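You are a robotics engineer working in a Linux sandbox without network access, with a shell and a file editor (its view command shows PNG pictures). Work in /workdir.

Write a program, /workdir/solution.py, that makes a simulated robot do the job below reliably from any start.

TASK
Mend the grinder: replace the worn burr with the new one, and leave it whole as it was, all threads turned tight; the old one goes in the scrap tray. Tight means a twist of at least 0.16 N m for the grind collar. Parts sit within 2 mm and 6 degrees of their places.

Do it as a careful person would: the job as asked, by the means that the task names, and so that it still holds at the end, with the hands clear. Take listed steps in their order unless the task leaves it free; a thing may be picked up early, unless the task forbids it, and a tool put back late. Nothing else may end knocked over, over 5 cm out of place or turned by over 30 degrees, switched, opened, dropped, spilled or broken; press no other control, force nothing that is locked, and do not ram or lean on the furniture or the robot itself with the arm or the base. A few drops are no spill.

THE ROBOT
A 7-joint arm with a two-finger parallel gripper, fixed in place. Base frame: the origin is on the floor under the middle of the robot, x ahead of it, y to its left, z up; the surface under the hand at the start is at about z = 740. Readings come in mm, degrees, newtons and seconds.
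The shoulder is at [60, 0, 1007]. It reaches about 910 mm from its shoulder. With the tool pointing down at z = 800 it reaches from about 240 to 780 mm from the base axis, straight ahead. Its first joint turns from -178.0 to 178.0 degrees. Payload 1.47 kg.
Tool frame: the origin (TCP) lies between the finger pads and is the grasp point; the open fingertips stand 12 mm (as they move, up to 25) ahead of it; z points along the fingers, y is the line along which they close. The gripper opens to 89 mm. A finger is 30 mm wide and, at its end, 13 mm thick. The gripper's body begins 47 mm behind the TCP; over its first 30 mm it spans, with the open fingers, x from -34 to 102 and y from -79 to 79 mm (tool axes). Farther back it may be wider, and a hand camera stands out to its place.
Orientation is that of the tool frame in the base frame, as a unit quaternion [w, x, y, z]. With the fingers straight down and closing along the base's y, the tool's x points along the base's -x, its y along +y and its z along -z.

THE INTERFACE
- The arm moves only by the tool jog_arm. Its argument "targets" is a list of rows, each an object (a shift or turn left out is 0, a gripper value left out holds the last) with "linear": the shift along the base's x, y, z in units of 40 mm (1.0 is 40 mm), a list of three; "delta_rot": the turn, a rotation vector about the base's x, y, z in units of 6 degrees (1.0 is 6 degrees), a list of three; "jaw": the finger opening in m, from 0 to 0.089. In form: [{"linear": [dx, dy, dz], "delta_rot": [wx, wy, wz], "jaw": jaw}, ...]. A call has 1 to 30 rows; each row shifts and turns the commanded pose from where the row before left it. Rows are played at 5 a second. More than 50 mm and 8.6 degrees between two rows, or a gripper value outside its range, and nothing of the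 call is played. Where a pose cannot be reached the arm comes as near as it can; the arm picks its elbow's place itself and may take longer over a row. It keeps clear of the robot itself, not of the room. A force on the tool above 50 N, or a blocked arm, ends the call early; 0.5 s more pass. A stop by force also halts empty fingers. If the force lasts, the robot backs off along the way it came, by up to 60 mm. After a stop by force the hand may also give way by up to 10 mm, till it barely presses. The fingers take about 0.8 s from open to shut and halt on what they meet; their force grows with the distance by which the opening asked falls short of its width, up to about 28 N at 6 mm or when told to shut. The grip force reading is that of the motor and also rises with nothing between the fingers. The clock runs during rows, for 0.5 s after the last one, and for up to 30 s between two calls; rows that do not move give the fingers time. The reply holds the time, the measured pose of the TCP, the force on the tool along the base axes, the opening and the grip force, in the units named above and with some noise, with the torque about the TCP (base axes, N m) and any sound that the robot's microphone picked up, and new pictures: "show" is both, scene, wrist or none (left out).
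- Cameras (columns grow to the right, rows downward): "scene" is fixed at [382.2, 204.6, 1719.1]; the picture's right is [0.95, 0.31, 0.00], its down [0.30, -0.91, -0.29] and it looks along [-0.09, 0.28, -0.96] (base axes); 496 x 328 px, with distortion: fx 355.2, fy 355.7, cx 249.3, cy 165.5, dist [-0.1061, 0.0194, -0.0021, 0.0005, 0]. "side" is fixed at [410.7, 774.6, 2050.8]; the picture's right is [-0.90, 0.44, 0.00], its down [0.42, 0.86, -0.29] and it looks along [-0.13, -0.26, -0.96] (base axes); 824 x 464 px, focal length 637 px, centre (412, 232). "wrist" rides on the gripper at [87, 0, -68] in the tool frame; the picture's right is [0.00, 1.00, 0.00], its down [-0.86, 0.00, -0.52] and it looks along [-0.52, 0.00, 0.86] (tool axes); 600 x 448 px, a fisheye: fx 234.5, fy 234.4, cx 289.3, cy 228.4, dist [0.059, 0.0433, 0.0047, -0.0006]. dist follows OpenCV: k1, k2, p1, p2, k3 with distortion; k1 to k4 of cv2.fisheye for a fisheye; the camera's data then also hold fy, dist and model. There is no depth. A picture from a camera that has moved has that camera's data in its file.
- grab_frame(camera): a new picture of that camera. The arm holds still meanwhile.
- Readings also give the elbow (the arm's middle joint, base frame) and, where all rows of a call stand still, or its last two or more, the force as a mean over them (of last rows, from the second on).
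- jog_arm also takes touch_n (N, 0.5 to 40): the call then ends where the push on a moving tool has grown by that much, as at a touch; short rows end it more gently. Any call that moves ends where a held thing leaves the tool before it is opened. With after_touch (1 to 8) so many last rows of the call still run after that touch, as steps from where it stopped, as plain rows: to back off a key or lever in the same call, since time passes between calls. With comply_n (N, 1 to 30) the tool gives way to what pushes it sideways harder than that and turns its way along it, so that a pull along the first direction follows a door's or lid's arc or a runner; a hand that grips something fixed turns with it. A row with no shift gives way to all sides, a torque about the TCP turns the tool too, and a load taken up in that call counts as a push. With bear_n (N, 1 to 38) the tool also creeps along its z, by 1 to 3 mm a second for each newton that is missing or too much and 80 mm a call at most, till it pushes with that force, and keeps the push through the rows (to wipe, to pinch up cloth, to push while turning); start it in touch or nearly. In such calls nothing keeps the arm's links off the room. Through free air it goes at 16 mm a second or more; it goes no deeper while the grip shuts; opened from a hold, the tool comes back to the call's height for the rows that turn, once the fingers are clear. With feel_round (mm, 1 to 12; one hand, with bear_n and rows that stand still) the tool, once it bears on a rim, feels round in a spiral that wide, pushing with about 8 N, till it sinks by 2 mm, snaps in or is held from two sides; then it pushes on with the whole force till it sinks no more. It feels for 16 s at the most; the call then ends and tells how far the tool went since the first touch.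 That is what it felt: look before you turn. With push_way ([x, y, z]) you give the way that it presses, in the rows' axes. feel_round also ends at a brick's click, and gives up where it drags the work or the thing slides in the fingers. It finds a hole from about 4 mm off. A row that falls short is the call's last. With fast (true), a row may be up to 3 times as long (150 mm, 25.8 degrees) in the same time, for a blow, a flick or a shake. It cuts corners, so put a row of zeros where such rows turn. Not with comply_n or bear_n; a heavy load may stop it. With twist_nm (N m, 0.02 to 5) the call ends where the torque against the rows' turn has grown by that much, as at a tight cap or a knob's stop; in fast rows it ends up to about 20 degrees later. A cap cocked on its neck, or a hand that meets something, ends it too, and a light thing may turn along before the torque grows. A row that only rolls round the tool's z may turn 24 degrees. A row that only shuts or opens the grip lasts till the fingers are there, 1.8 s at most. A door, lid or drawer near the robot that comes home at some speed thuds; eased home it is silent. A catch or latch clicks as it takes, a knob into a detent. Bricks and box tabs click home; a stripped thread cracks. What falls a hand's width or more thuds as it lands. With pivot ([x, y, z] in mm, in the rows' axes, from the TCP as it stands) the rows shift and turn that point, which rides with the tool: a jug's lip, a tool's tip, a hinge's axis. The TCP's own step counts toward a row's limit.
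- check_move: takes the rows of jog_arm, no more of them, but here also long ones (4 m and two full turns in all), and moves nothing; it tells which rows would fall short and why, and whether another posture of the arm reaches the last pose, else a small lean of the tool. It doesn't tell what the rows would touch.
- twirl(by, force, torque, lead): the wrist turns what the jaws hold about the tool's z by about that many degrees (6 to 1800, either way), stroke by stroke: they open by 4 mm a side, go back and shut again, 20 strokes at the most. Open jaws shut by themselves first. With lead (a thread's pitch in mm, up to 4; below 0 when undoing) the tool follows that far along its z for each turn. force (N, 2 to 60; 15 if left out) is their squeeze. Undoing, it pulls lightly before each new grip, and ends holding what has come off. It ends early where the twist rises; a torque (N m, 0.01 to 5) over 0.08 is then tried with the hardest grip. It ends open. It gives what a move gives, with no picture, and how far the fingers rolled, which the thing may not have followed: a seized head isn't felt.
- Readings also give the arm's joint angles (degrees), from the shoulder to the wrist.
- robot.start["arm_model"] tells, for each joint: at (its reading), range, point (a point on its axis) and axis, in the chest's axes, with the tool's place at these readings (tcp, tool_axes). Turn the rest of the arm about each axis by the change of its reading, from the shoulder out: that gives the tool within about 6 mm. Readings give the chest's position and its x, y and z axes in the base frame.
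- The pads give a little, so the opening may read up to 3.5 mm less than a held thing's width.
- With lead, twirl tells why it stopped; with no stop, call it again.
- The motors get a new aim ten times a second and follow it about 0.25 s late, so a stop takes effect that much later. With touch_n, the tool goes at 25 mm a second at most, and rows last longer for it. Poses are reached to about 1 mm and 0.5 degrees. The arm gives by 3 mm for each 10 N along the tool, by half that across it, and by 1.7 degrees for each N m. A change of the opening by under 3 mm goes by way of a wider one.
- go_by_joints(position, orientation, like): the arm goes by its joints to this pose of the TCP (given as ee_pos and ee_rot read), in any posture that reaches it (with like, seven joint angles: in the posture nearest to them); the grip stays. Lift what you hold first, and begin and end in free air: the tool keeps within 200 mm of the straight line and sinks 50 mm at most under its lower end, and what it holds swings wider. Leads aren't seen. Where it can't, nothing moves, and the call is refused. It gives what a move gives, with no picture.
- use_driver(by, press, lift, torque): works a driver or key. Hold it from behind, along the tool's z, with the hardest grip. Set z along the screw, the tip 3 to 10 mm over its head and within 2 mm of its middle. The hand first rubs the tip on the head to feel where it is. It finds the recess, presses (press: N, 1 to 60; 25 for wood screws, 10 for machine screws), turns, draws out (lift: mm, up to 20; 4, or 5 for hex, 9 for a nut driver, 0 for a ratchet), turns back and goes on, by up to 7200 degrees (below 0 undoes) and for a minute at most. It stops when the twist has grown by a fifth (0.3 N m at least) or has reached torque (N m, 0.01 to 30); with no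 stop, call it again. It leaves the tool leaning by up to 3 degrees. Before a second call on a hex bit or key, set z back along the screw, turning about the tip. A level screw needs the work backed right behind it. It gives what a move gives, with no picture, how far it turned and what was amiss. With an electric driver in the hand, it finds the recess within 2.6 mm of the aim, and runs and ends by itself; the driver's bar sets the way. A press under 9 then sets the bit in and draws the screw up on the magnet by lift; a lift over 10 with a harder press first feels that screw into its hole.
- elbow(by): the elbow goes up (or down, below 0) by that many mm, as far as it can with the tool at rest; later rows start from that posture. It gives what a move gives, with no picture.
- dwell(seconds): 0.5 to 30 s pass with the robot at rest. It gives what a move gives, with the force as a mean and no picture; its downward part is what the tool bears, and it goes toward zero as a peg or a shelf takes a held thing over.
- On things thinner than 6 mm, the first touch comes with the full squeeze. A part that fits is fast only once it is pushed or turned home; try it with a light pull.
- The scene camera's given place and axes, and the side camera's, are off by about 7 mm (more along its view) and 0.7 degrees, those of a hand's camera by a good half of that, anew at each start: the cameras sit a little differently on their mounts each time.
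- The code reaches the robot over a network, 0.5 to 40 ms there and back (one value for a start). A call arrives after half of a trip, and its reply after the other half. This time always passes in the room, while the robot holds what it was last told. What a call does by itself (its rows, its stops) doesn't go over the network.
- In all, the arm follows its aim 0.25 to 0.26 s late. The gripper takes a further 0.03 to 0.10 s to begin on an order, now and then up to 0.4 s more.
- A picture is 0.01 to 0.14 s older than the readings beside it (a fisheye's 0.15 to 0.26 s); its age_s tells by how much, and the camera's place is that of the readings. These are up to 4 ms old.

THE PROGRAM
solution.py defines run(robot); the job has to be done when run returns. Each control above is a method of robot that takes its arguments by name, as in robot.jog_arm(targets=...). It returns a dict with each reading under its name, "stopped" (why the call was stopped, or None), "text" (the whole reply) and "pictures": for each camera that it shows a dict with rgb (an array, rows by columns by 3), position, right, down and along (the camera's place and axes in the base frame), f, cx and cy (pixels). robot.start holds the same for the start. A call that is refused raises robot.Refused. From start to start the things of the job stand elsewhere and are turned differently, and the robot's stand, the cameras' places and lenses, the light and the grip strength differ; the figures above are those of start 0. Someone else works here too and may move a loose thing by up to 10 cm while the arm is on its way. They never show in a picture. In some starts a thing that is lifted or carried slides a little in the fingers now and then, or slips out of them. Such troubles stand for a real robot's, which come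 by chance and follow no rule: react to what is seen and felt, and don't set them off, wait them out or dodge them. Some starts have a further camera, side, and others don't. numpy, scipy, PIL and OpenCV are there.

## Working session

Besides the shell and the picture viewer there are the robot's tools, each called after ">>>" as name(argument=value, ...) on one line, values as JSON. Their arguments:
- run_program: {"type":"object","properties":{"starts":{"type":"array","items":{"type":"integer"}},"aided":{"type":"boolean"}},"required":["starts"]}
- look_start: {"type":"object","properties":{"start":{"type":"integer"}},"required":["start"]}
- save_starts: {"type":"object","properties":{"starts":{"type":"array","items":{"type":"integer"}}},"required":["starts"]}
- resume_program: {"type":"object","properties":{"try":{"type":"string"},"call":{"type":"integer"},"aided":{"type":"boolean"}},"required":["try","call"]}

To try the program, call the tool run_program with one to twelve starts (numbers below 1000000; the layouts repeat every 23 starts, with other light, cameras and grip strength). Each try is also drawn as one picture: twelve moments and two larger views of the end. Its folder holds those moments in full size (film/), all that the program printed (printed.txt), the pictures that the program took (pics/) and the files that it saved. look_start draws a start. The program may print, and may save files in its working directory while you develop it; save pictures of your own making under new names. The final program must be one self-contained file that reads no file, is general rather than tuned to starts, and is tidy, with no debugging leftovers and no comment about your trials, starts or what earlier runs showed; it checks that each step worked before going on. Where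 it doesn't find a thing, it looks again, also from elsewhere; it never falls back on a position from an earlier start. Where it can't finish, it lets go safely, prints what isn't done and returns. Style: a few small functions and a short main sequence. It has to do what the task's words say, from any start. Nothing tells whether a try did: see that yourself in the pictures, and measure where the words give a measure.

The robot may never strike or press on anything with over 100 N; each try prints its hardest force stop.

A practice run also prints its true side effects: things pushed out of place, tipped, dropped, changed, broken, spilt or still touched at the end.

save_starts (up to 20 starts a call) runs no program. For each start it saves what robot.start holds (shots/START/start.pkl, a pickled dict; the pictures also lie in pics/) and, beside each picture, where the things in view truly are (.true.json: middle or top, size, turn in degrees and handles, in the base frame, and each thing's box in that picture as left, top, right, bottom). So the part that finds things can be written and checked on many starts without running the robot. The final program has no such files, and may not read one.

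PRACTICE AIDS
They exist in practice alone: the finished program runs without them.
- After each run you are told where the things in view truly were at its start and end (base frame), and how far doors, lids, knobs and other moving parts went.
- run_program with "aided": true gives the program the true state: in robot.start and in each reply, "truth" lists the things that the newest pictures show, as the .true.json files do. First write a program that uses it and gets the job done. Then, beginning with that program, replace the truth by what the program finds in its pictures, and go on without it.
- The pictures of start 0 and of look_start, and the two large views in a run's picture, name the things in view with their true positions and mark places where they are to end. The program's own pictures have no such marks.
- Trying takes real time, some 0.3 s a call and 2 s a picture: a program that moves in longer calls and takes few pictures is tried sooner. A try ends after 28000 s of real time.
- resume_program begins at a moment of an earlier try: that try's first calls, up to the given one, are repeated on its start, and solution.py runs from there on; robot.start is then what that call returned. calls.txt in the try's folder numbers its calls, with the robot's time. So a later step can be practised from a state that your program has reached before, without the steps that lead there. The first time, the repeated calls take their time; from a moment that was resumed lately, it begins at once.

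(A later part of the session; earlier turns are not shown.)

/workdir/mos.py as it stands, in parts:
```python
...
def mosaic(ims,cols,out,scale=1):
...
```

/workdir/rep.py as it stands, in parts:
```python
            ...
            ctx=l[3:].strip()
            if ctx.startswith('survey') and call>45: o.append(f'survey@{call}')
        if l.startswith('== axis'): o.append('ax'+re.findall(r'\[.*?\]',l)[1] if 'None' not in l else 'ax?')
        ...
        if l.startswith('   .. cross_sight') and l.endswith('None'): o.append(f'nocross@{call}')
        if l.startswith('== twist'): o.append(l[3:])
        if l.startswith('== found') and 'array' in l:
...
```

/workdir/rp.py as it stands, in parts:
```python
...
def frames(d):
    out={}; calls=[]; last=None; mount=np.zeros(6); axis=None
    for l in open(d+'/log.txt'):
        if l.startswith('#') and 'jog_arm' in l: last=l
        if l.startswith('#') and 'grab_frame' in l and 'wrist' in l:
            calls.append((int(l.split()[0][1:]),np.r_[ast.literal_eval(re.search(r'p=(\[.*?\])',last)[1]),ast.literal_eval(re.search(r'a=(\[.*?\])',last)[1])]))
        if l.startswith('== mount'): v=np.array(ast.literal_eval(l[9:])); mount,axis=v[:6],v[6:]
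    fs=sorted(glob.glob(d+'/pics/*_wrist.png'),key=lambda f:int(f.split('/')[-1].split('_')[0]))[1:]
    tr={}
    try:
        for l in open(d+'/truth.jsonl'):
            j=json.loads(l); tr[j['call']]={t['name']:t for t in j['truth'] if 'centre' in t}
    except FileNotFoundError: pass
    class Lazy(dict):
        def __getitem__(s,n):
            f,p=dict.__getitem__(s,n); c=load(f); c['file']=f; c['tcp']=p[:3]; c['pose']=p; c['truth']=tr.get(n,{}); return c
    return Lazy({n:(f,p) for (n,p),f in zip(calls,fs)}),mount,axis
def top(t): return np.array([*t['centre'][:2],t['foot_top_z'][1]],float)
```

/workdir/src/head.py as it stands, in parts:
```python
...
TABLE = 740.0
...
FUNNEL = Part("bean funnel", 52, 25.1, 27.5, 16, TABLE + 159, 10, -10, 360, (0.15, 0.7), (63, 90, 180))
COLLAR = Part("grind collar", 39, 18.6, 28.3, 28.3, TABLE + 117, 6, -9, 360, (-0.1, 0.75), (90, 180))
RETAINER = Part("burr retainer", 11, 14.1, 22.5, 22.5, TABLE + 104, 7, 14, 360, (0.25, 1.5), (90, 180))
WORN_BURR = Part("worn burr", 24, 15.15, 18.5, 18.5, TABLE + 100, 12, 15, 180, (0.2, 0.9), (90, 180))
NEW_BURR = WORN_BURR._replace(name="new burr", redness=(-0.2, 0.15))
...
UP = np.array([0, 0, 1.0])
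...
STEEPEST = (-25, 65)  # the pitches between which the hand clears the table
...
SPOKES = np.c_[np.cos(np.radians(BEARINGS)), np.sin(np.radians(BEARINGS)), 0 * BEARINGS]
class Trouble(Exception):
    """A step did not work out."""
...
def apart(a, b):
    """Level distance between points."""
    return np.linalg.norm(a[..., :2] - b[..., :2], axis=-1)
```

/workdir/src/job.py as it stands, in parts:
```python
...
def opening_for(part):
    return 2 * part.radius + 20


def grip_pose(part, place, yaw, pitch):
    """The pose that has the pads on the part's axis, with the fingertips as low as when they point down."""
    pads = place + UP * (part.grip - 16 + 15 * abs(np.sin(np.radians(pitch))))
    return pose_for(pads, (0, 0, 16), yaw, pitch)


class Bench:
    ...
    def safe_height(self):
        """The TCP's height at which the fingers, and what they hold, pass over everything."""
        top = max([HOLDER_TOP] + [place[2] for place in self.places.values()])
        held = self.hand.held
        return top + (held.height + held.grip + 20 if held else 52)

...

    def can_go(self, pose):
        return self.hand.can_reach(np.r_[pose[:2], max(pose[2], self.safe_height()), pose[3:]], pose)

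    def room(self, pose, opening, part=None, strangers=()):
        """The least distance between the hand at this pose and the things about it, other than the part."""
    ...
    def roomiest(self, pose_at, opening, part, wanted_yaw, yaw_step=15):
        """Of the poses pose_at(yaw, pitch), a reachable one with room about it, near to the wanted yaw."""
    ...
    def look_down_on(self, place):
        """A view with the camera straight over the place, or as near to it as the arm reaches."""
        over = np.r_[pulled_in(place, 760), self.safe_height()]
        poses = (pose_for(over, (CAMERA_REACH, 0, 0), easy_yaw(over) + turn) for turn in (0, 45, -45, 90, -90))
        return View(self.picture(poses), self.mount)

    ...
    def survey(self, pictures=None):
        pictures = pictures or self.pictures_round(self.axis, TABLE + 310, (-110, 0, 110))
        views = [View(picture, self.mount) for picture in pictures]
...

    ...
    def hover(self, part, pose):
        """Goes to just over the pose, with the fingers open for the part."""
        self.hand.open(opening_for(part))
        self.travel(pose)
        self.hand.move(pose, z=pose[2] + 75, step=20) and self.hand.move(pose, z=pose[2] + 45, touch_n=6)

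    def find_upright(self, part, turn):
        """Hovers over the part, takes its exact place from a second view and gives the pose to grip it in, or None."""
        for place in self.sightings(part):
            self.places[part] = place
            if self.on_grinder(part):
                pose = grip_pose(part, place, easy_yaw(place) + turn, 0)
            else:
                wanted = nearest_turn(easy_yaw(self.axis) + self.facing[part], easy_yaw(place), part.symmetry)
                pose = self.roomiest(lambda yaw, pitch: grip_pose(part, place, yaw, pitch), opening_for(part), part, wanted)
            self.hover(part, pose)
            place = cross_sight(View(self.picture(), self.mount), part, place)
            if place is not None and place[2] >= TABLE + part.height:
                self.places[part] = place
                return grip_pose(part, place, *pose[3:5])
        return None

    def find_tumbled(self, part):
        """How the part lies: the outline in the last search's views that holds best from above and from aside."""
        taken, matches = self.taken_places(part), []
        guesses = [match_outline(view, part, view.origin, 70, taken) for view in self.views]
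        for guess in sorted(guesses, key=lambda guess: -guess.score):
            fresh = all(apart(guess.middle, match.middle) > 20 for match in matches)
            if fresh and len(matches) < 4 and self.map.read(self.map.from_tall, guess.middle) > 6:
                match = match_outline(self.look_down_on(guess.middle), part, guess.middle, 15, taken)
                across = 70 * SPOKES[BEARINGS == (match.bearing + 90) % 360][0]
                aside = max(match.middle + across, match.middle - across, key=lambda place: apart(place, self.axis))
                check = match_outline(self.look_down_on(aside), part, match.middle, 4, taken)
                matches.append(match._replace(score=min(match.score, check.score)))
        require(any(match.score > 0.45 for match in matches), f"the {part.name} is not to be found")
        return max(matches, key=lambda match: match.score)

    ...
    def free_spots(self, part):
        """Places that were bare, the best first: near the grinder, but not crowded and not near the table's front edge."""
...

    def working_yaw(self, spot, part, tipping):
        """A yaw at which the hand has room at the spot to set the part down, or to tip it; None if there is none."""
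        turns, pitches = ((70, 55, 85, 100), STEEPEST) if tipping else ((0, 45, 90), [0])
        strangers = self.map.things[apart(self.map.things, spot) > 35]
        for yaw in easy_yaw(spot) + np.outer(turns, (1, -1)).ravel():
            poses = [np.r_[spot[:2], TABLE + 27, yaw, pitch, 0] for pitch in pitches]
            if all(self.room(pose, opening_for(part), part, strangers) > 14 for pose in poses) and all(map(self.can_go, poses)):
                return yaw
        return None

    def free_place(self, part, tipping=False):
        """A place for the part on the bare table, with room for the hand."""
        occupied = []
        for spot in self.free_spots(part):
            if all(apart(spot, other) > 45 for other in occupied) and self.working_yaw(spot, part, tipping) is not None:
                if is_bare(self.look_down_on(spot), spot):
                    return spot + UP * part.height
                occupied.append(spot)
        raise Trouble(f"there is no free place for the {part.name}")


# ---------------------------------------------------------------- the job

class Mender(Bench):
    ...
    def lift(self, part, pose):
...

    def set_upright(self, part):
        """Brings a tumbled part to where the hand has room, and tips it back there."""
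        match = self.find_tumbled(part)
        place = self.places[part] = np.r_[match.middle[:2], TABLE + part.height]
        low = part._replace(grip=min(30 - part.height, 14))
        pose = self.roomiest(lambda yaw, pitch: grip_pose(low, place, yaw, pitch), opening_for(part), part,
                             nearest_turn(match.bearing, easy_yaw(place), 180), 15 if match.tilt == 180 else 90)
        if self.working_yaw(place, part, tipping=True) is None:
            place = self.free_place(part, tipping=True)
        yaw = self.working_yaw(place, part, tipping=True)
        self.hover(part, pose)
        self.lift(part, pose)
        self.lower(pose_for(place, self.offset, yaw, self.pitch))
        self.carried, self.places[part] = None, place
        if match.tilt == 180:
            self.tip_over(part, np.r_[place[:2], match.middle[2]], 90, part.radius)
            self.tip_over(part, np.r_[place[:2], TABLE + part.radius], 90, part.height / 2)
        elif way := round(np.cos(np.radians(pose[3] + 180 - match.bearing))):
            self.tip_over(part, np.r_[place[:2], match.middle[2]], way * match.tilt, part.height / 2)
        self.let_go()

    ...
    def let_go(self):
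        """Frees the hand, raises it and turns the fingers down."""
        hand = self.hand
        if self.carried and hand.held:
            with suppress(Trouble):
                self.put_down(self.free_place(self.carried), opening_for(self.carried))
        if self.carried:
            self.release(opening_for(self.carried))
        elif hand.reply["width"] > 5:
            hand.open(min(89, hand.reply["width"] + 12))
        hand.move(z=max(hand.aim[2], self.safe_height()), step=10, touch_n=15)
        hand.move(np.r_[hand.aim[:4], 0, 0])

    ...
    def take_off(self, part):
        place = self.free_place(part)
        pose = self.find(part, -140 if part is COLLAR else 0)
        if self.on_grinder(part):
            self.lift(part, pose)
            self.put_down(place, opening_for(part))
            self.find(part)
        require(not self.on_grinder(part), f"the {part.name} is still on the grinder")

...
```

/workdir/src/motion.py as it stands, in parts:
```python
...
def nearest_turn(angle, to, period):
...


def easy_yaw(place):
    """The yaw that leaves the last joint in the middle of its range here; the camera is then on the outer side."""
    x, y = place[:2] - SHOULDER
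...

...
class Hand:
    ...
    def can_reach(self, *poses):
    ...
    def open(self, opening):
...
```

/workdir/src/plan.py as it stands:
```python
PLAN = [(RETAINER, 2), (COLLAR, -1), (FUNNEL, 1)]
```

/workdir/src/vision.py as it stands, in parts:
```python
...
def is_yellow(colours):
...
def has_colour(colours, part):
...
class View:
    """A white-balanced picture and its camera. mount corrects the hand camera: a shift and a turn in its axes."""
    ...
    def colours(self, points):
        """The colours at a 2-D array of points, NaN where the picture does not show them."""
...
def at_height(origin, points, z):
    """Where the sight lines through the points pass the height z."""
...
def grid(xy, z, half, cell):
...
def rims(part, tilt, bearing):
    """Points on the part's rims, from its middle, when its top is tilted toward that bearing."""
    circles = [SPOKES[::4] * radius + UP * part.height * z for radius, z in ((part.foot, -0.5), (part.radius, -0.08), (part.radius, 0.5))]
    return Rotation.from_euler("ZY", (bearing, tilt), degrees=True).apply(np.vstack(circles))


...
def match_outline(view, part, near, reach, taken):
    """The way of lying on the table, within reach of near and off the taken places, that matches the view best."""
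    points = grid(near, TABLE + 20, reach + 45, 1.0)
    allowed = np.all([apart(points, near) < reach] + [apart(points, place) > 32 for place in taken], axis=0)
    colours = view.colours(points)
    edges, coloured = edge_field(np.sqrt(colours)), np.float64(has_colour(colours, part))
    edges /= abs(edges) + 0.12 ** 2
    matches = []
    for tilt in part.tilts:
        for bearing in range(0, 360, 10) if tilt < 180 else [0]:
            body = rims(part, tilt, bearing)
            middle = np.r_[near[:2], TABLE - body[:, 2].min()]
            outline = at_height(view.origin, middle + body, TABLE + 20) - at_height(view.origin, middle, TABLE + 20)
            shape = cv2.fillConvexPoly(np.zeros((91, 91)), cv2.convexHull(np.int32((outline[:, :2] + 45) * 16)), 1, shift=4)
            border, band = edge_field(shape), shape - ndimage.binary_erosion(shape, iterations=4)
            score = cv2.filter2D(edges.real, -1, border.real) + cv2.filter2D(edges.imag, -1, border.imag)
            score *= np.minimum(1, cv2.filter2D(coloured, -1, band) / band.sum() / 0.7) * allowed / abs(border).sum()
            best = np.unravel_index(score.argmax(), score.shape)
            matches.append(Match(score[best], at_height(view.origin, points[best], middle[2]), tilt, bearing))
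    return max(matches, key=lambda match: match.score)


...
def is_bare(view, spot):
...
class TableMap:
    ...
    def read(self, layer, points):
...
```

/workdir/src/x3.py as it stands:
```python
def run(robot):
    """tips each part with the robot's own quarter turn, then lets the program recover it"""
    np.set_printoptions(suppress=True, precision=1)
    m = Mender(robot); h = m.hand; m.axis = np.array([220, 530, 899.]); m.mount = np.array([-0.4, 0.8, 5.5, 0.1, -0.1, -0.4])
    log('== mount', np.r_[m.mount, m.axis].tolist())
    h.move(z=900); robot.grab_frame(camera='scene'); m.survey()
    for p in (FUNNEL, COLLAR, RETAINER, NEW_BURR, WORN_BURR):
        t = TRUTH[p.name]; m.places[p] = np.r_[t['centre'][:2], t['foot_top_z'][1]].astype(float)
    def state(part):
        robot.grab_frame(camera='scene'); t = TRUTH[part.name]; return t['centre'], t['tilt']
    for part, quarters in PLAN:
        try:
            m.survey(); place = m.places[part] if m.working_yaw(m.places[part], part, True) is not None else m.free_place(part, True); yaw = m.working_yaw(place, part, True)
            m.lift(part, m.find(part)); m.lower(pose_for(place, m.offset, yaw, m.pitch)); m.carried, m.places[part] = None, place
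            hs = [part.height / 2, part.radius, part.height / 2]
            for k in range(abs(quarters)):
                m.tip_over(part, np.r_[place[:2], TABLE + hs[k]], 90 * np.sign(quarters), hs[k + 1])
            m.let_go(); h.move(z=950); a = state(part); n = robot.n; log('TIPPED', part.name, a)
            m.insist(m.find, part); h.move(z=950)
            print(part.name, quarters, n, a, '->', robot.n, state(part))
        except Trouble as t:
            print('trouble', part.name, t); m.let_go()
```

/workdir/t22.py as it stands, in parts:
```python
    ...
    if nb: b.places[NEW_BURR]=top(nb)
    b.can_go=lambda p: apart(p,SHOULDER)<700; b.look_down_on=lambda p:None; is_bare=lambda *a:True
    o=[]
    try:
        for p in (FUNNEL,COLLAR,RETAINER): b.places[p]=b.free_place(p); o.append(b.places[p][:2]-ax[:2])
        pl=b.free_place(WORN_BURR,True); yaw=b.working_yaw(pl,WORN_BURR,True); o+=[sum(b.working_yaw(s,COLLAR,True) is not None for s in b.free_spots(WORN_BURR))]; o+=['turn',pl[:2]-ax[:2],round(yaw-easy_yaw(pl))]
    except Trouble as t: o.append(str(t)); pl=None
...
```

```bash
cd /workdir; python3 - <<'E'
def sub(path, old, new, count=1):
    s=open(path).read(); assert s.count(old)>=1, (path, old[:60]); open(path,'w').write(s.replace(old,new,count))
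J='src/job.py'
sub(J,'''    def can_go(self, pose):
        return self.hand.can_reach(np.r_[pose[:2], max(pose[2], self.safe_height()), pose[3:]], pose)''','''    def can_go(self, pose, *further):
        return self.hand.can_reach(np.r_[pose[:2], max(pose[2], self.safe_height()), pose[3:]], pose, *further)''')
s=open(J).read(); a=s.index('    def working_yaw('); b=s.index('# ---------------------------------------------------------------- the job')
open(J,'w').write(s[:a]+'''    def working_yaw(self, spot, part, tipping):
        """A yaw at which the hand has room at the spot to set the part down, or to tip it; None if there is none."""
        turns, pitches = ((70, 55, 85), (0, *STEEPEST)) if tipping else ((0, 45, 90), [0])
        strangers = self.map.things[apart(self.map.things, self.places.get(part, spot)) > 38]
        for yaw in easy_yaw(spot) + np.outer(turns, (1, -1)).ravel():
            poses = [np.r_[spot[:2], TABLE + 27, yaw, pitch, 0] for pitch in pitches]
            if all(self.room(pose, opening_for(part), part, strangers) > 14 for pose in poses) and self.can_go(*poses):
                return yaw
        return None

    def free_place(self, part, tipping=False):
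        """A place for the part on the bare table, and a yaw at which the hand has room there."""
        occupied = []
        for spot in self.free_spots(part):
            if all(apart(spot, other) > 45 for other in occupied) and (yaw := self.working_yaw(spot, part, tipping)) is not None:
                if is_bare(self.look_down_on(spot), spot):
                    return spot + UP * part.height, yaw
                occupied.append(spot)
        raise Trouble(f"there is no free place for the {part.name}")


'''+s[b:])
s=open(J).read(); a=s.index('    def set_upright('); b=s.index('        self.hover(part, pose)\n        self.lift(part, pose)')
open(J,'w').write(s[:a]+'''    def tumbled_grip(self, part, match):
        """A pose with the fingers across the tumbled part, or at its ends if there is no room for that."""
        low, place = part._replace(grip=min(30 - part.height, 14)), self.places[part]
        poses = (self.roomiest(lambda yaw, pitch: grip_pose(low, place, yaw, pitch), opening_for(part), part,
                               nearest_turn(match.bearing + turn, easy_yaw(place), 180), 15 if match.tilt == 180 else 180) for turn in (0, 90))
        return max(poses, key=lambda pose: min(self.room(pose, opening_for(part), part), 2))

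    def set_upright(self, part):
        """Brings a tumbled part to where the hand has room, and tips it back there."""
        match = self.find_tumbled(part)
        place = self.places[part] = np.r_[match.middle[:2], TABLE + part.height]
        yaw = self.working_yaw(place, part, tipping=True)
        if yaw is None:
            place, yaw = self.free_place(part, tipping=True)
        pose = self.tumbled_grip(part, match)
'''+s[b:])
sub(J,'self.free_place(self.carried)','self.free_place(self.carried)[0]')
sub(J,'place = self.free_place(part)\n        pose = self.find','place, _ = self.free_place(part)\n        pose = self.find')
sub('src/x3.py','m.survey(); place = m.places[part] if m.working_yaw(m.places[part], part, True) is not None else m.free_place(part, True); yaw = m.working_yaw(place, part, True)','m.survey(); place = m.places[part]; yaw = m.working_yaw(place, part, True)\n            if yaw is None: place, yaw = m.free_place(part, True)')
sub('t22.py','b.free_place(p);','b.free_place(p)[0];')
sub('t22.py','pl=b.free_place(WORN_BURR,True); yaw=b.working_yaw(pl,WORN_BURR,True);','pl,yaw=b.free_place(WORN_BURR,True);')
sub('t22.py','b.can_go=lambda p:','b.can_go=lambda p,*a:')
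E
echo 'PLAN = [(FUNNEL, 1), (FUNNEL, 2), (COLLAR, 2)]' > src/plan.py; ./mk.sh head.py vision.py motion.py job.py x3.py plan.py ins.py dbg.py
```

```text
(no output)
```

>>> resume_program(try="017_start0", call=300, aided=true)

```text
start 0: the program ran to its end; ended at 1614 s after 1100 calls; force stops 0; side effects: scrap tray is still touched; picture: runs/024_start0/film.png
truly, at the start (base frame, mm): new burr middle [371.0, 433.0, 752.0], turned -114.0 degrees; bean funnel middle [220.0, 530.0, 873.0], turned 0.0 degrees; grind collar middle [220.0, 530.0, 837.0], turned 0.0 degrees; worn burr middle [220.0, 530.0, 828.0], turned 0.0 degrees; scrap tray top [375.0, 561.0, 744.0], turned 26.0 degrees; grinder leaflet middle [257.0, 782.0, 873.0], turned 2.0 degrees
truly, at the end (base frame, mm): 
bean funnel 1 68 ([-28.0, 574.0, 767.0], 90) -> 232 ([506.0, 476.0, 766.0], 0)
trouble bean funnel the bean funnel is not to be found
trouble grind collar there is no free place for the grind collar
```

```bash
cd /workdir; grep -E "match_outline.* (15|4) ->|== tumbled|== free|TROUBLE|TIPPED|cross_sight|>> tip|Error|fall short|heard|limit" runs/024_start0/log.txt | cut -c1-130 | sed 's/   \.\. //; s/match_outline/mo/' | sed -n '1,60p'
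```

```text
== free (array([-32., 584., 792.]), np.float64(-166.04752666584585))
cross_sight bean funnel [159.1 409.7 792. ] -> [159.1 409.7 792. ]
>> tip_over bean funnel 
TIPPED bean funnel ([-28.0, 574.0, 767.0], 90)
mo bean funnel [-27.3 573.  767.5] 15 -> 0.80 [-28.3 572.9 767.5] 90 190
mo bean funnel [-28.3 572.9 767.5] 4 -> 0.70 [-27.8 572.5 767.5] 90 190
mo bean funnel [388.5 559.8 767.5] 15 -> 0.47 [395.2 558.6 766.4] 63 30
mo bean funnel [395.2 558.6 766.4] 4 -> 0.37 [399.3 558.1 767.5] 90 130
mo bean funnel [360.3 532.5 766.4] 15 -> 0.47 [365.  533.3 767.5] 90 200
mo bean funnel [365.  533.3 767.5] 4 -> 0.45 [363.8 528.1 766.4] 63 200
mo bean funnel [226.  500.4 766.4] 15 -> 0.07 [239.4 504.1 767.5] 90 110
mo bean funnel [239.4 504.1 767.5] 4 -> 0.02 [238.9 502.9 767.5] 90 150
== tumbled bean funnel 0.70 [-28.3 572.9 767.5] 90 190 true [-28.0, 574.0, 767.0] 90
== free (array([508., 476., 792.]), np.float64(-78.2642954110716))
>> tip_over bean funnel 
cross_sight bean funnel [505.7 476.4 792. ] -> [505.7 476.4 792. ]
== free (array([-32., 584., 792.]), np.float64(-136.04752666584585))
cross_sight bean funnel [505.5 476.2 792. ] -> [505.5 476.2 792. ]
>> tip_over bean funnel 
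>> tip_over bean funnel 
TIPPED bean funnel ([506.0, 476.0, 766.0], 0)
mo bean funnel [195.4 513.1 766.4] 15 -> 0.08 [189.6 512.  767.5] 90 20
mo bean funnel [189.6 512.  767.5] 4 -> 0.01 [192.3 512.6 766.4] 63 10
mo bean funnel [359.3 533.4 766.4] 15 -> 0.46 [365.  533.3 767.5] 90 200
mo bean funnel [365.  533.3 767.5] 4 -> 0.46 [363.8 528.1 766.4] 63 200
mo bean funnel [389.7 559.6 767.5] 15 -> 0.47 [396.4 556.6 766.4] 63 30
mo bean funnel [396.4 556.6 766.4] 4 -> 0.42 [399.6 556.9 767.5] 90 120
mo bean funnel [-31.8 586.1 766. ] 15 -> 0.40 [-32.7 586.  766. ] 180 0
mo bean funnel [-32.7 586.  766. ] 4 -> 0.33 [-30.8 585.1 766. ] 180 0
== tumbled bean funnel 0.46 [365.  533.3 767.5] 90 200 true [506.0, 476.0, 766.0] 0
== free (array([472., 404., 792.]), np.float64(-190.56170533256653))
!! TROUBLE in lift bean funnel : the fingers missed the bean funnel
mo bean funnel [343.6 651.1 766.4] 15 -> 0.08 [335.8 662.5 767.5] 90 220
mo bean funnel [335.8 662.5 767.5] 4 -> 0.00 [333.1 663.6 767.5] 90 90
mo bean funnel [306.5 509.2 767.5] 15 -> 0.03 [320.  504.3 766.4] 63 270
mo bean funnel [320.  504.3 766.4] 4 -> 0.31 [324.1 501.4 766.4] 63 310
mo bean funnel [562.9 337.6 766.4] 15 -> 0.05 [556.  350.2 767.5] 90 180
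mo bean funnel [556.  350.2 767.5] 4 -> 0.05 [553.1 345.9 766.4] 63 210
mo bean funnel [241.3 500.3 767.5] 15 -> 0.18 [238.3 503.  767.5] 90 120
mo bean funnel [238.3 503.  767.5] 4 -> 0.40 [243.2 502.1 766.4] 63 70
!! TROUBLE in find_tumbled bean funnel : the bean funnel is not to be found
mo bean funnel [343.6 651.6 767.5] 15 -> 0.07 [335.9 659.2 767.5] 90 220
mo bean funnel [335.9 659.2 767.5] 4 -> 0.00 [332.2 662.  767.5] 90 90
mo bean funnel [310.8 503.7 766.4] 15 -> 0.04 [305.9 517.  767.5] 90 220
mo bean funnel [305.9 517.  767.5] 4 -> 0.07 [306.6 511.9 767.5] 90 240
mo bean funnel [207.3 429.3 766.4] 15 -> 0.08 [197.6 439.6 767.5] 90 230
mo bean funnel [197.6 439.6 767.5] 4 -> 0.13 [200.6 434.8 767.5] 90 240
mo bean funnel [242.6 496.8 767.5] 15 -> 0.18 [238.8 503.3 767.5] 90 120
mo bean funnel [238.8 503.3 767.5] 4 -> 0.40 [243.9 506.5 767.5] 90 70
!! TROUBLE in find_tumbled bean funnel : the bean funnel is not to be found
mo bean funnel [224.8 613.4 766.4] 15 -> 0.11 [218.  625.7 767.5] 90 240
mo bean funnel [218.  625.7 767.5] 4 -> 0.00 [168.6 579.3 766.4] 63 0
mo bean funnel [342.1 649.  766.4] 15 -> 0.08 [335.3 659.5 767.5] 90 220
mo bean funnel [335.3 659.5 767.5] 4 -> 0.00 [335.4 664.3 767.5] 90 90
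mo bean funnel [305.8 507.8 767.5] 15 -> 0.04 [298.  518.3 766.4] 63 120
mo bean funnel [298.  518.3 766.4] 4 -> 0.42 [297.  519.4 766.4] 63 60
mo bean funnel [201.6 431.8 767.5] 15 -> 0.10 [193.9 443.2 767.5] 90 230
mo bean funnel [193.9 443.2 767.5] 4 -> 0.14 [194.9 438.5 767.5] 90 340
!! TROUBLE in find_tumbled bean funnel : the bean funnel is not to be found
mo bean funnel [223.8 611.3 766.4] 15 -> 0.12 [211.2 617.9 766.4] 63 130
```

View /workdir/runs/024_start0/film.png

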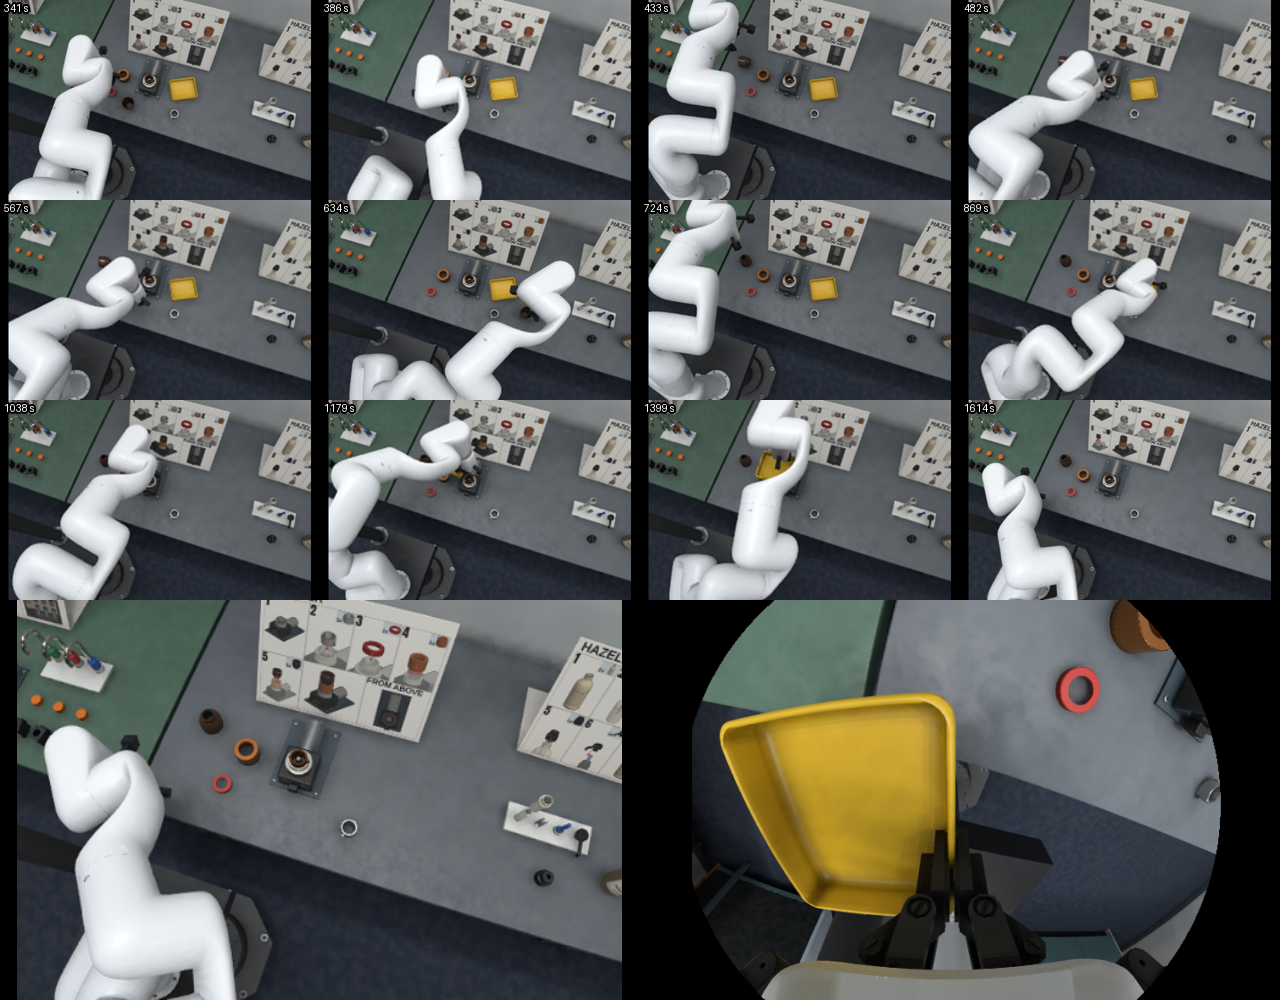

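```bash
cd /workdir; cat > t23.py <<'E'
exec(open('src/head.py').read()+open('src/vision.py').read())
from rp import *; from mos import mosaic; import sys
np.set_printoptions(suppress=True,linewidth=200,precision=2)
def fr(d):
    F,m,ax=frames(d); return F,m,ax
d=sys.argv[1]; F,m,ax=fr(d); ims=[]; seen={}
for n in F:
    pose=dict.__getitem__(F,n)[1]
    if pose[2]>1000: continue
    p=F[n]; v=None
    for part in (FUNNEL,COLLAR,RETAINER,NEW_BURR,WORN_BURR):
        t=p['truth'].get(part.name)
        if t and t['tilt']>20:
            v=v or View(p,m); c=np.array(t['centre'],float); off=apart(v.origin,c)
            k=(part.name,round(t['tilt']/30),off<20)
            if off<80 and seen.get(k,0)<1 and t['centre'][2]<790:
                seen[k]=seen.get(k,0)+1; M=match_outline(v,part,c,8,[]); print(n,part.name,t['tilt'],round(off),round(M.score,2),M.middle-c,M.tilt)
                G=grid(c,M.middle[2],45,.5); C=v.colours(G); im=np.nan_to_num(C).clip(0,255).astype(np.uint8)[...,::-1].copy(); hc=np.uint8(has_colour(C,part))*255
                o=at_height(v.origin,M.middle+rims(part,M.tilt,M.bearing),M.middle[2])-c
                cv2.polylines(im,[cv2.convexHull(np.int32(o[:,:2]*2+90))],True,(0,255,0)); ims+=[im,cv2.cvtColor(hc,cv2.COLOR_GRAY2BGR)]
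mosaic(ims,8,'v/a.png')
E
ls runs/024_start0/pics | head -3; python3 t23.py runs/024_start0
```

```text
1002_wrist.json
1002_wrist.png
1007_wrist.json
88 bean funnel 90 25 0.0 [-4.82 -4.89  0.5 ] 90
160 bean funnel 90 4 0.0 [ 0.05 -6.89 -0.61] 63
```

View /workdir/v/a.png

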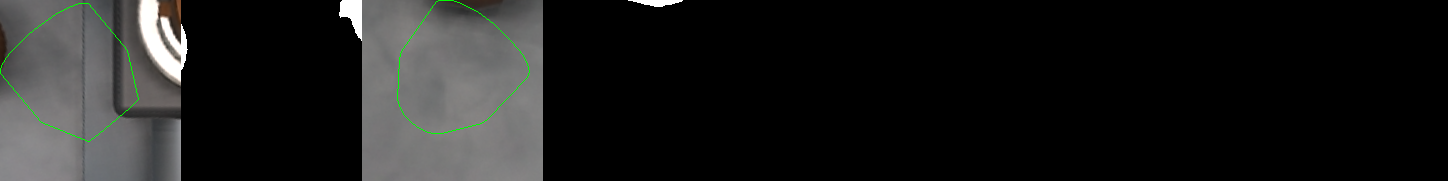

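```bash
cd /workdir; sed -i "s/split('_')\[0\]))\[1:\]/split('_')[0])); fs=fs[len(fs)-len(calls):]/" rp.py; python3 t23.py runs/024_start0; cp v/a.png v/b.png; python3 t23.py runs/023_start0; python3 -c "
import cv2; from mos import mosaic; mosaic([cv2.imread('v/b.png'),cv2.imread('v/a.png')],1,'v/a.png')"
```

```text
72 bean funnel 90 8 0.8 [-0.16 -0.7   0.5 ] 90
164 bean funnel 90 66 0.72 [-0.5  -1.37  0.5 ] 90
82 burr retainer 180 6 0.96 [0.89 0.37 0.5 ] 180
194 burr retainer 180 64 0.95 [-0.05 -0.47  0.5 ] 180
328 grind collar 90 4 0.8 [-0.92 -0.18 -0.7 ] 90
408 grind collar 90 66 0.77 [ 0.63 -1.13 -0.7 ] 90
534 bean funnel 90 3 0.88 [-0.   -0.11 -0.5 ] 90
634 bean funnel 90 66 0.77 [ 0.04 -0.35 -0.5 ] 90
```

View /workdir/v/a.png

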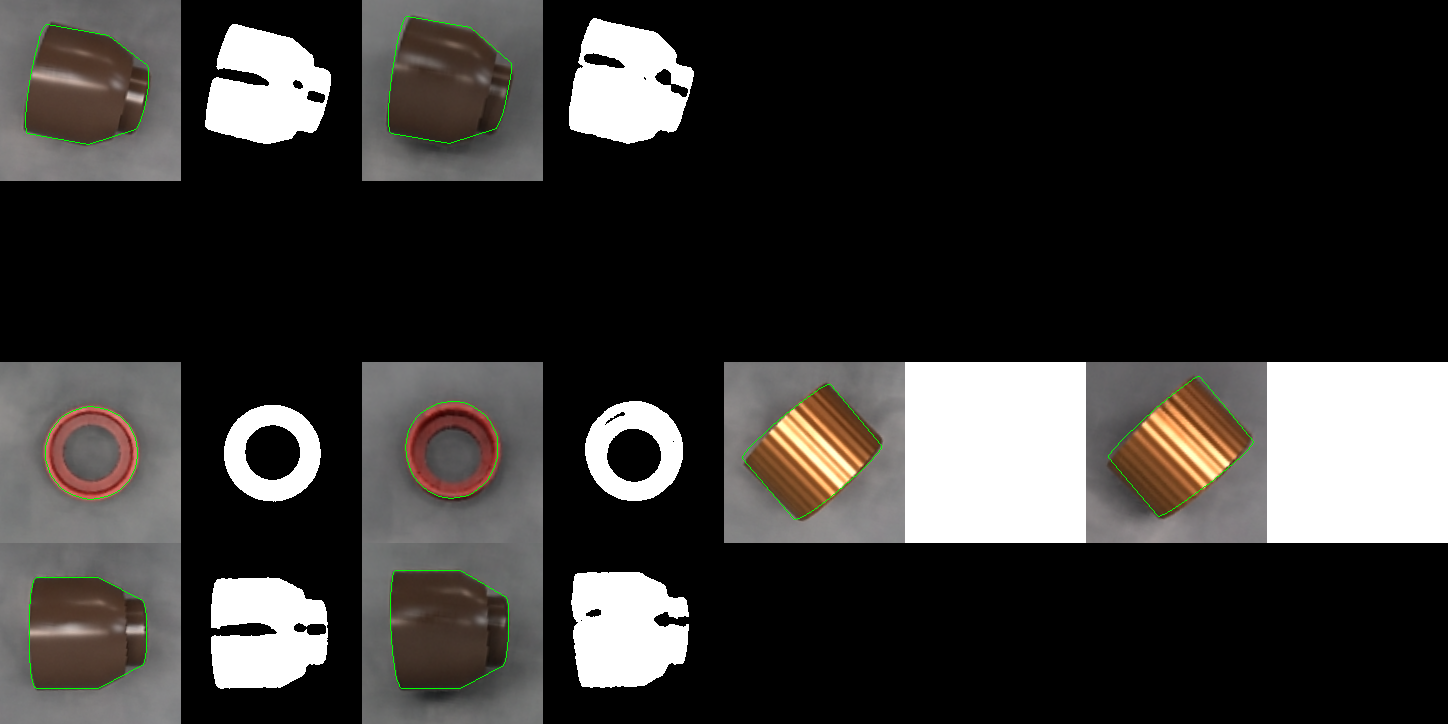

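```bash
cd /workdir; cat > t24.py <<'E'
exec(open('src/head.py').read()+open('src/vision.py').read())
from rp import *; from mos import mosaic; import sys
np.set_printoptions(suppress=True,linewidth=200,precision=2)
F,m,ax=frames('runs/024_start0'); c=np.array([-32,586,766.]); ims=[]; k=0
for n in F:
    pose=dict.__getitem__(F,n)[1]
    if pose[2]>1000 or n<300 or apart(pose,c)>170: continue
    v=View(F[n],m); off=apart(v.origin,c)
    if off>80 or (len(ims) and off<20) or len(ims)>3: continue
    M=match_outline(v,FUNNEL,c,8,[]); print(n,round(off),round(M.score,2),M.middle-c,M.tilt,v.origin)
    G=grid(c,M.middle[2],45,.25); C=v.colours(G); im=np.nan_to_num(C).clip(0,255).astype(np.uint8)[...,::-1].copy(); hc=np.uint8(has_colour(C,FUNNEL))*255
    o=at_height(v.origin,M.middle+rims(FUNNEL,M.tilt,M.bearing),M.middle[2])-c
    cv2.polylines(im,[cv2.convexHull(np.int32(o[:,:2]*4+180))],True,(0,255,0)); ims+=[im,cv2.cvtColor(hc,cv2.COLOR_GRAY2BGR)]
mosaic(ims,4,'v/a.png')
E
python3 t24.py
```

```text
314 4 0.43 [-0.06 -0.12  0.  ] 180 [-33.95 581.96 954.32]
414 66 0.4 [-0.04 -3.78  0.  ] 180 [-33.3  651.75 954.33]
```

View /workdir/v/a.png

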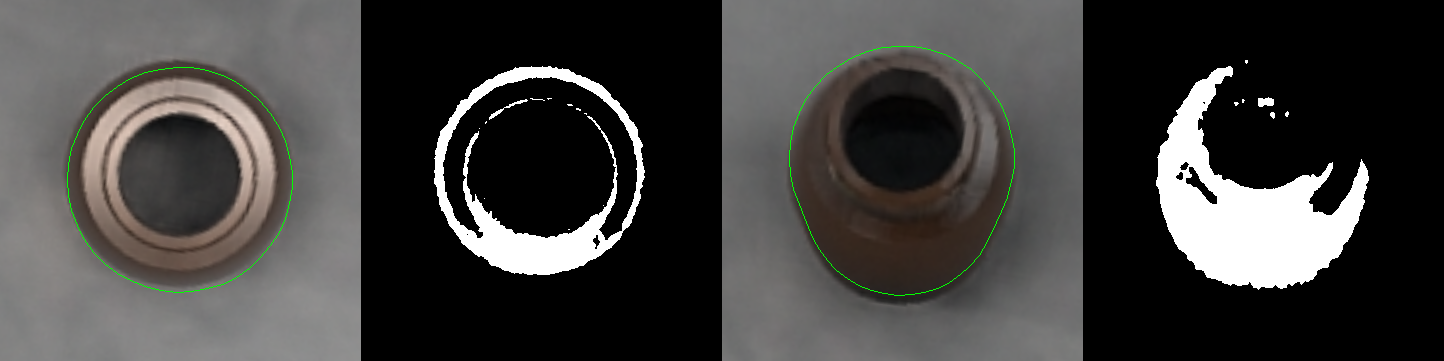

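```bash
cd /workdir; python3 - <<'E'
def sub(path, old, new, count=1):
    s=open(path).read(); assert s.count(old)>=1, (path, old[:60]); open(path,'w').write(s.replace(old,new,count))
V='src/vision.py'
sub(V,'''    circles = [SPOKES[::4] * radius + UP * part.height * z for radius, z in ((part.foot, -0.5), (part.radius, -0.08), (part.radius, 0.5))]
''','''    profile = (part.foot, -0.5), (part.radius - 1, -0.08), (part.radius, 0.5)
    circles = [SPOKES[::4] * radius + UP * part.height * z for radius, z in profile]
''')
sub(V,'np.float64(has_colour(colours, part))\n    edges /=','np.float64(has_colour(colours, part) & ~is_yellow(colours))\n    edges /=')
sub(V,'band.sum() / 0.7)','band.sum() / 0.45)')
sub(V,'iterations=4)\n            score','iterations=6)\n            score')
sub('src/job.py','''        elif hand.reply["width"] > 5:
            hand.open''','''        else:
            hand.open''')
E
cat > t25.py <<'E'
exec(open('src/head.py').read()+open('src/vision.py').read())
from rp import *; from mos import mosaic; import sys
np.set_printoptions(suppress=True,linewidth=200,precision=1)
S=[('022_start0',NEW_BURR,(-50,585),56,165),('023_start0',RETAINER,(-16,620),78,215),('023_start0',COLLAR,(-32,512),324,440),('023_start0',FUNNEL,(-32,619),530,660),('024_start0',FUNNEL,(-32,586),310,420),
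   ('018_start1',NEW_BURR,(245,352),264,325),('021_start29',FUNNEL,(462,475),71,141),('021_start12',WORN_BURR,(269,530),242,320)]
for d,part,c,a,b in S:
    F,m,ax=frames('runs/'+d); c=np.r_[c,760.]; T=[]; X=[]
    taken=[ax]+[top(t) for n in F if a<n<b for t in F[n]['truth'].values() if t['name']!=part.name and t['name'].split()[1] in('funnel','collar','retainer','burr')][:400]
    taken=list(np.unique(np.round(taken),axis=0))
    for n in F:
        if a<n<b and dict.__getitem__(F,n)[1][2]<1000:
            v=View(F[n],m); off=apart(v.origin,c)
            if off<100: M=match_outline(v,part,c,6,[]); T.append(f'{off:.0f}:{M.score:.2f}/{M.tilt}')
            if off<70:
                M=match_outline(v,part,v.origin,70,taken); T.append('(hit)' if apart(M.middle,c)<12 else '(MISS)')
            M=match_outline(v,part,v.origin,70,taken+[c]); X.append((round(float(M.score),2),(M.middle-ax)[:2].round().astype(int).tolist()))
    print(d,part.name,*T,'| false',sorted(X)[::-1][:3])
E
python3 t25.py
```

```text
022_start0 new burr 5:0.66/90 (hit) 10:0.68/90 (hit) 3:0.65/90 (hit) 85:0.67/90 84:0.64/90 | false [(0.6, [5, 57]), (0.6, [1, 53]), (0.6, [-4, 57])]
023_start0 burr retainer 6:0.96/180 (hit) 6:0.96/180 (hit) 81:0.85/180 5:0.96/180 (hit) 83:0.79/180 2:0.96/180 (hit) 81:0.87/180 6:0.96/180 (hit) 64:0.95/180 (hit) | false [(0.49, [-27, -26]), (0.48, [142, -18]), (0.38, [22, 24])]
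023_start0 grind collar 4:0.80/90 (hit) 16:0.78/90 (hit) 5:0.78/90 (hit) 66:0.77/90 (hit) | false [(0.55, [-34, 96]), (0.53, [40, 94]), (0.53, [-4, 72])]
023_start0 bean funnel 3:0.88/90 (hit) 5:0.88/90 (hit) 5:0.88/90 (hit) 66:0.85/90 (hit) | false [(0.7, [27, -13]), (0.67, [-22, 22]), (0.44, [-19, 25])]
024_start0 bean funnel 4:0.95/180 (hit) 3:0.95/180 (hit) 66:0.88/180 (hit) | false [(0.81, [-131, 4]), (0.62, [-25, -17]), (0.5, [24, 20])]
018_start1 new burr 68:0.76/180 (hit) 3:0.79/180 (hit) | false [(0.67, [1, 67]), (0.62, [1, 55]), (0.47, [-39, -238])]
021_start29 bean funnel 58:0.56/180 (hit) 5:0.94/63 (hit) 77:0.90/63 | false [(0.45, [217, 26]), (0.35, [214, 17]), (0.23, [26, 17])]
021_start12 worn burr 94:0.89/90 61:0.91/90 (hit) 79:0.91/90 | false [(0.55, [-36, 271]), (0.49, [-54, 271]), (0.18, [233, 17])]
```

```bash
cd /workdir; sed -i 's/apart(points, place) > 32 for place in taken/apart(points, place) > 40 for place in taken/' src/vision.py; ./mk.sh head.py vision.py motion.py job.py ins.py dbg.py; python3 - <<'E'
s=open('/workdir/rep.py').read()
s=s.replace("        if l.startswith('== twist')","        if l.startswith('== tumbled'): o.append(l[3:]+f'@{call}')\n        if l.startswith('== twist')")
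s=s.replace("if ctx.startswith('survey') and call>45: o.append(f'survey@{call}')","if ctx.startswith('survey') and call>55: o.append(f'sv{call}')")
open('/workdir/rep.py','w').write(s)
E
```

```text
(no output)
```

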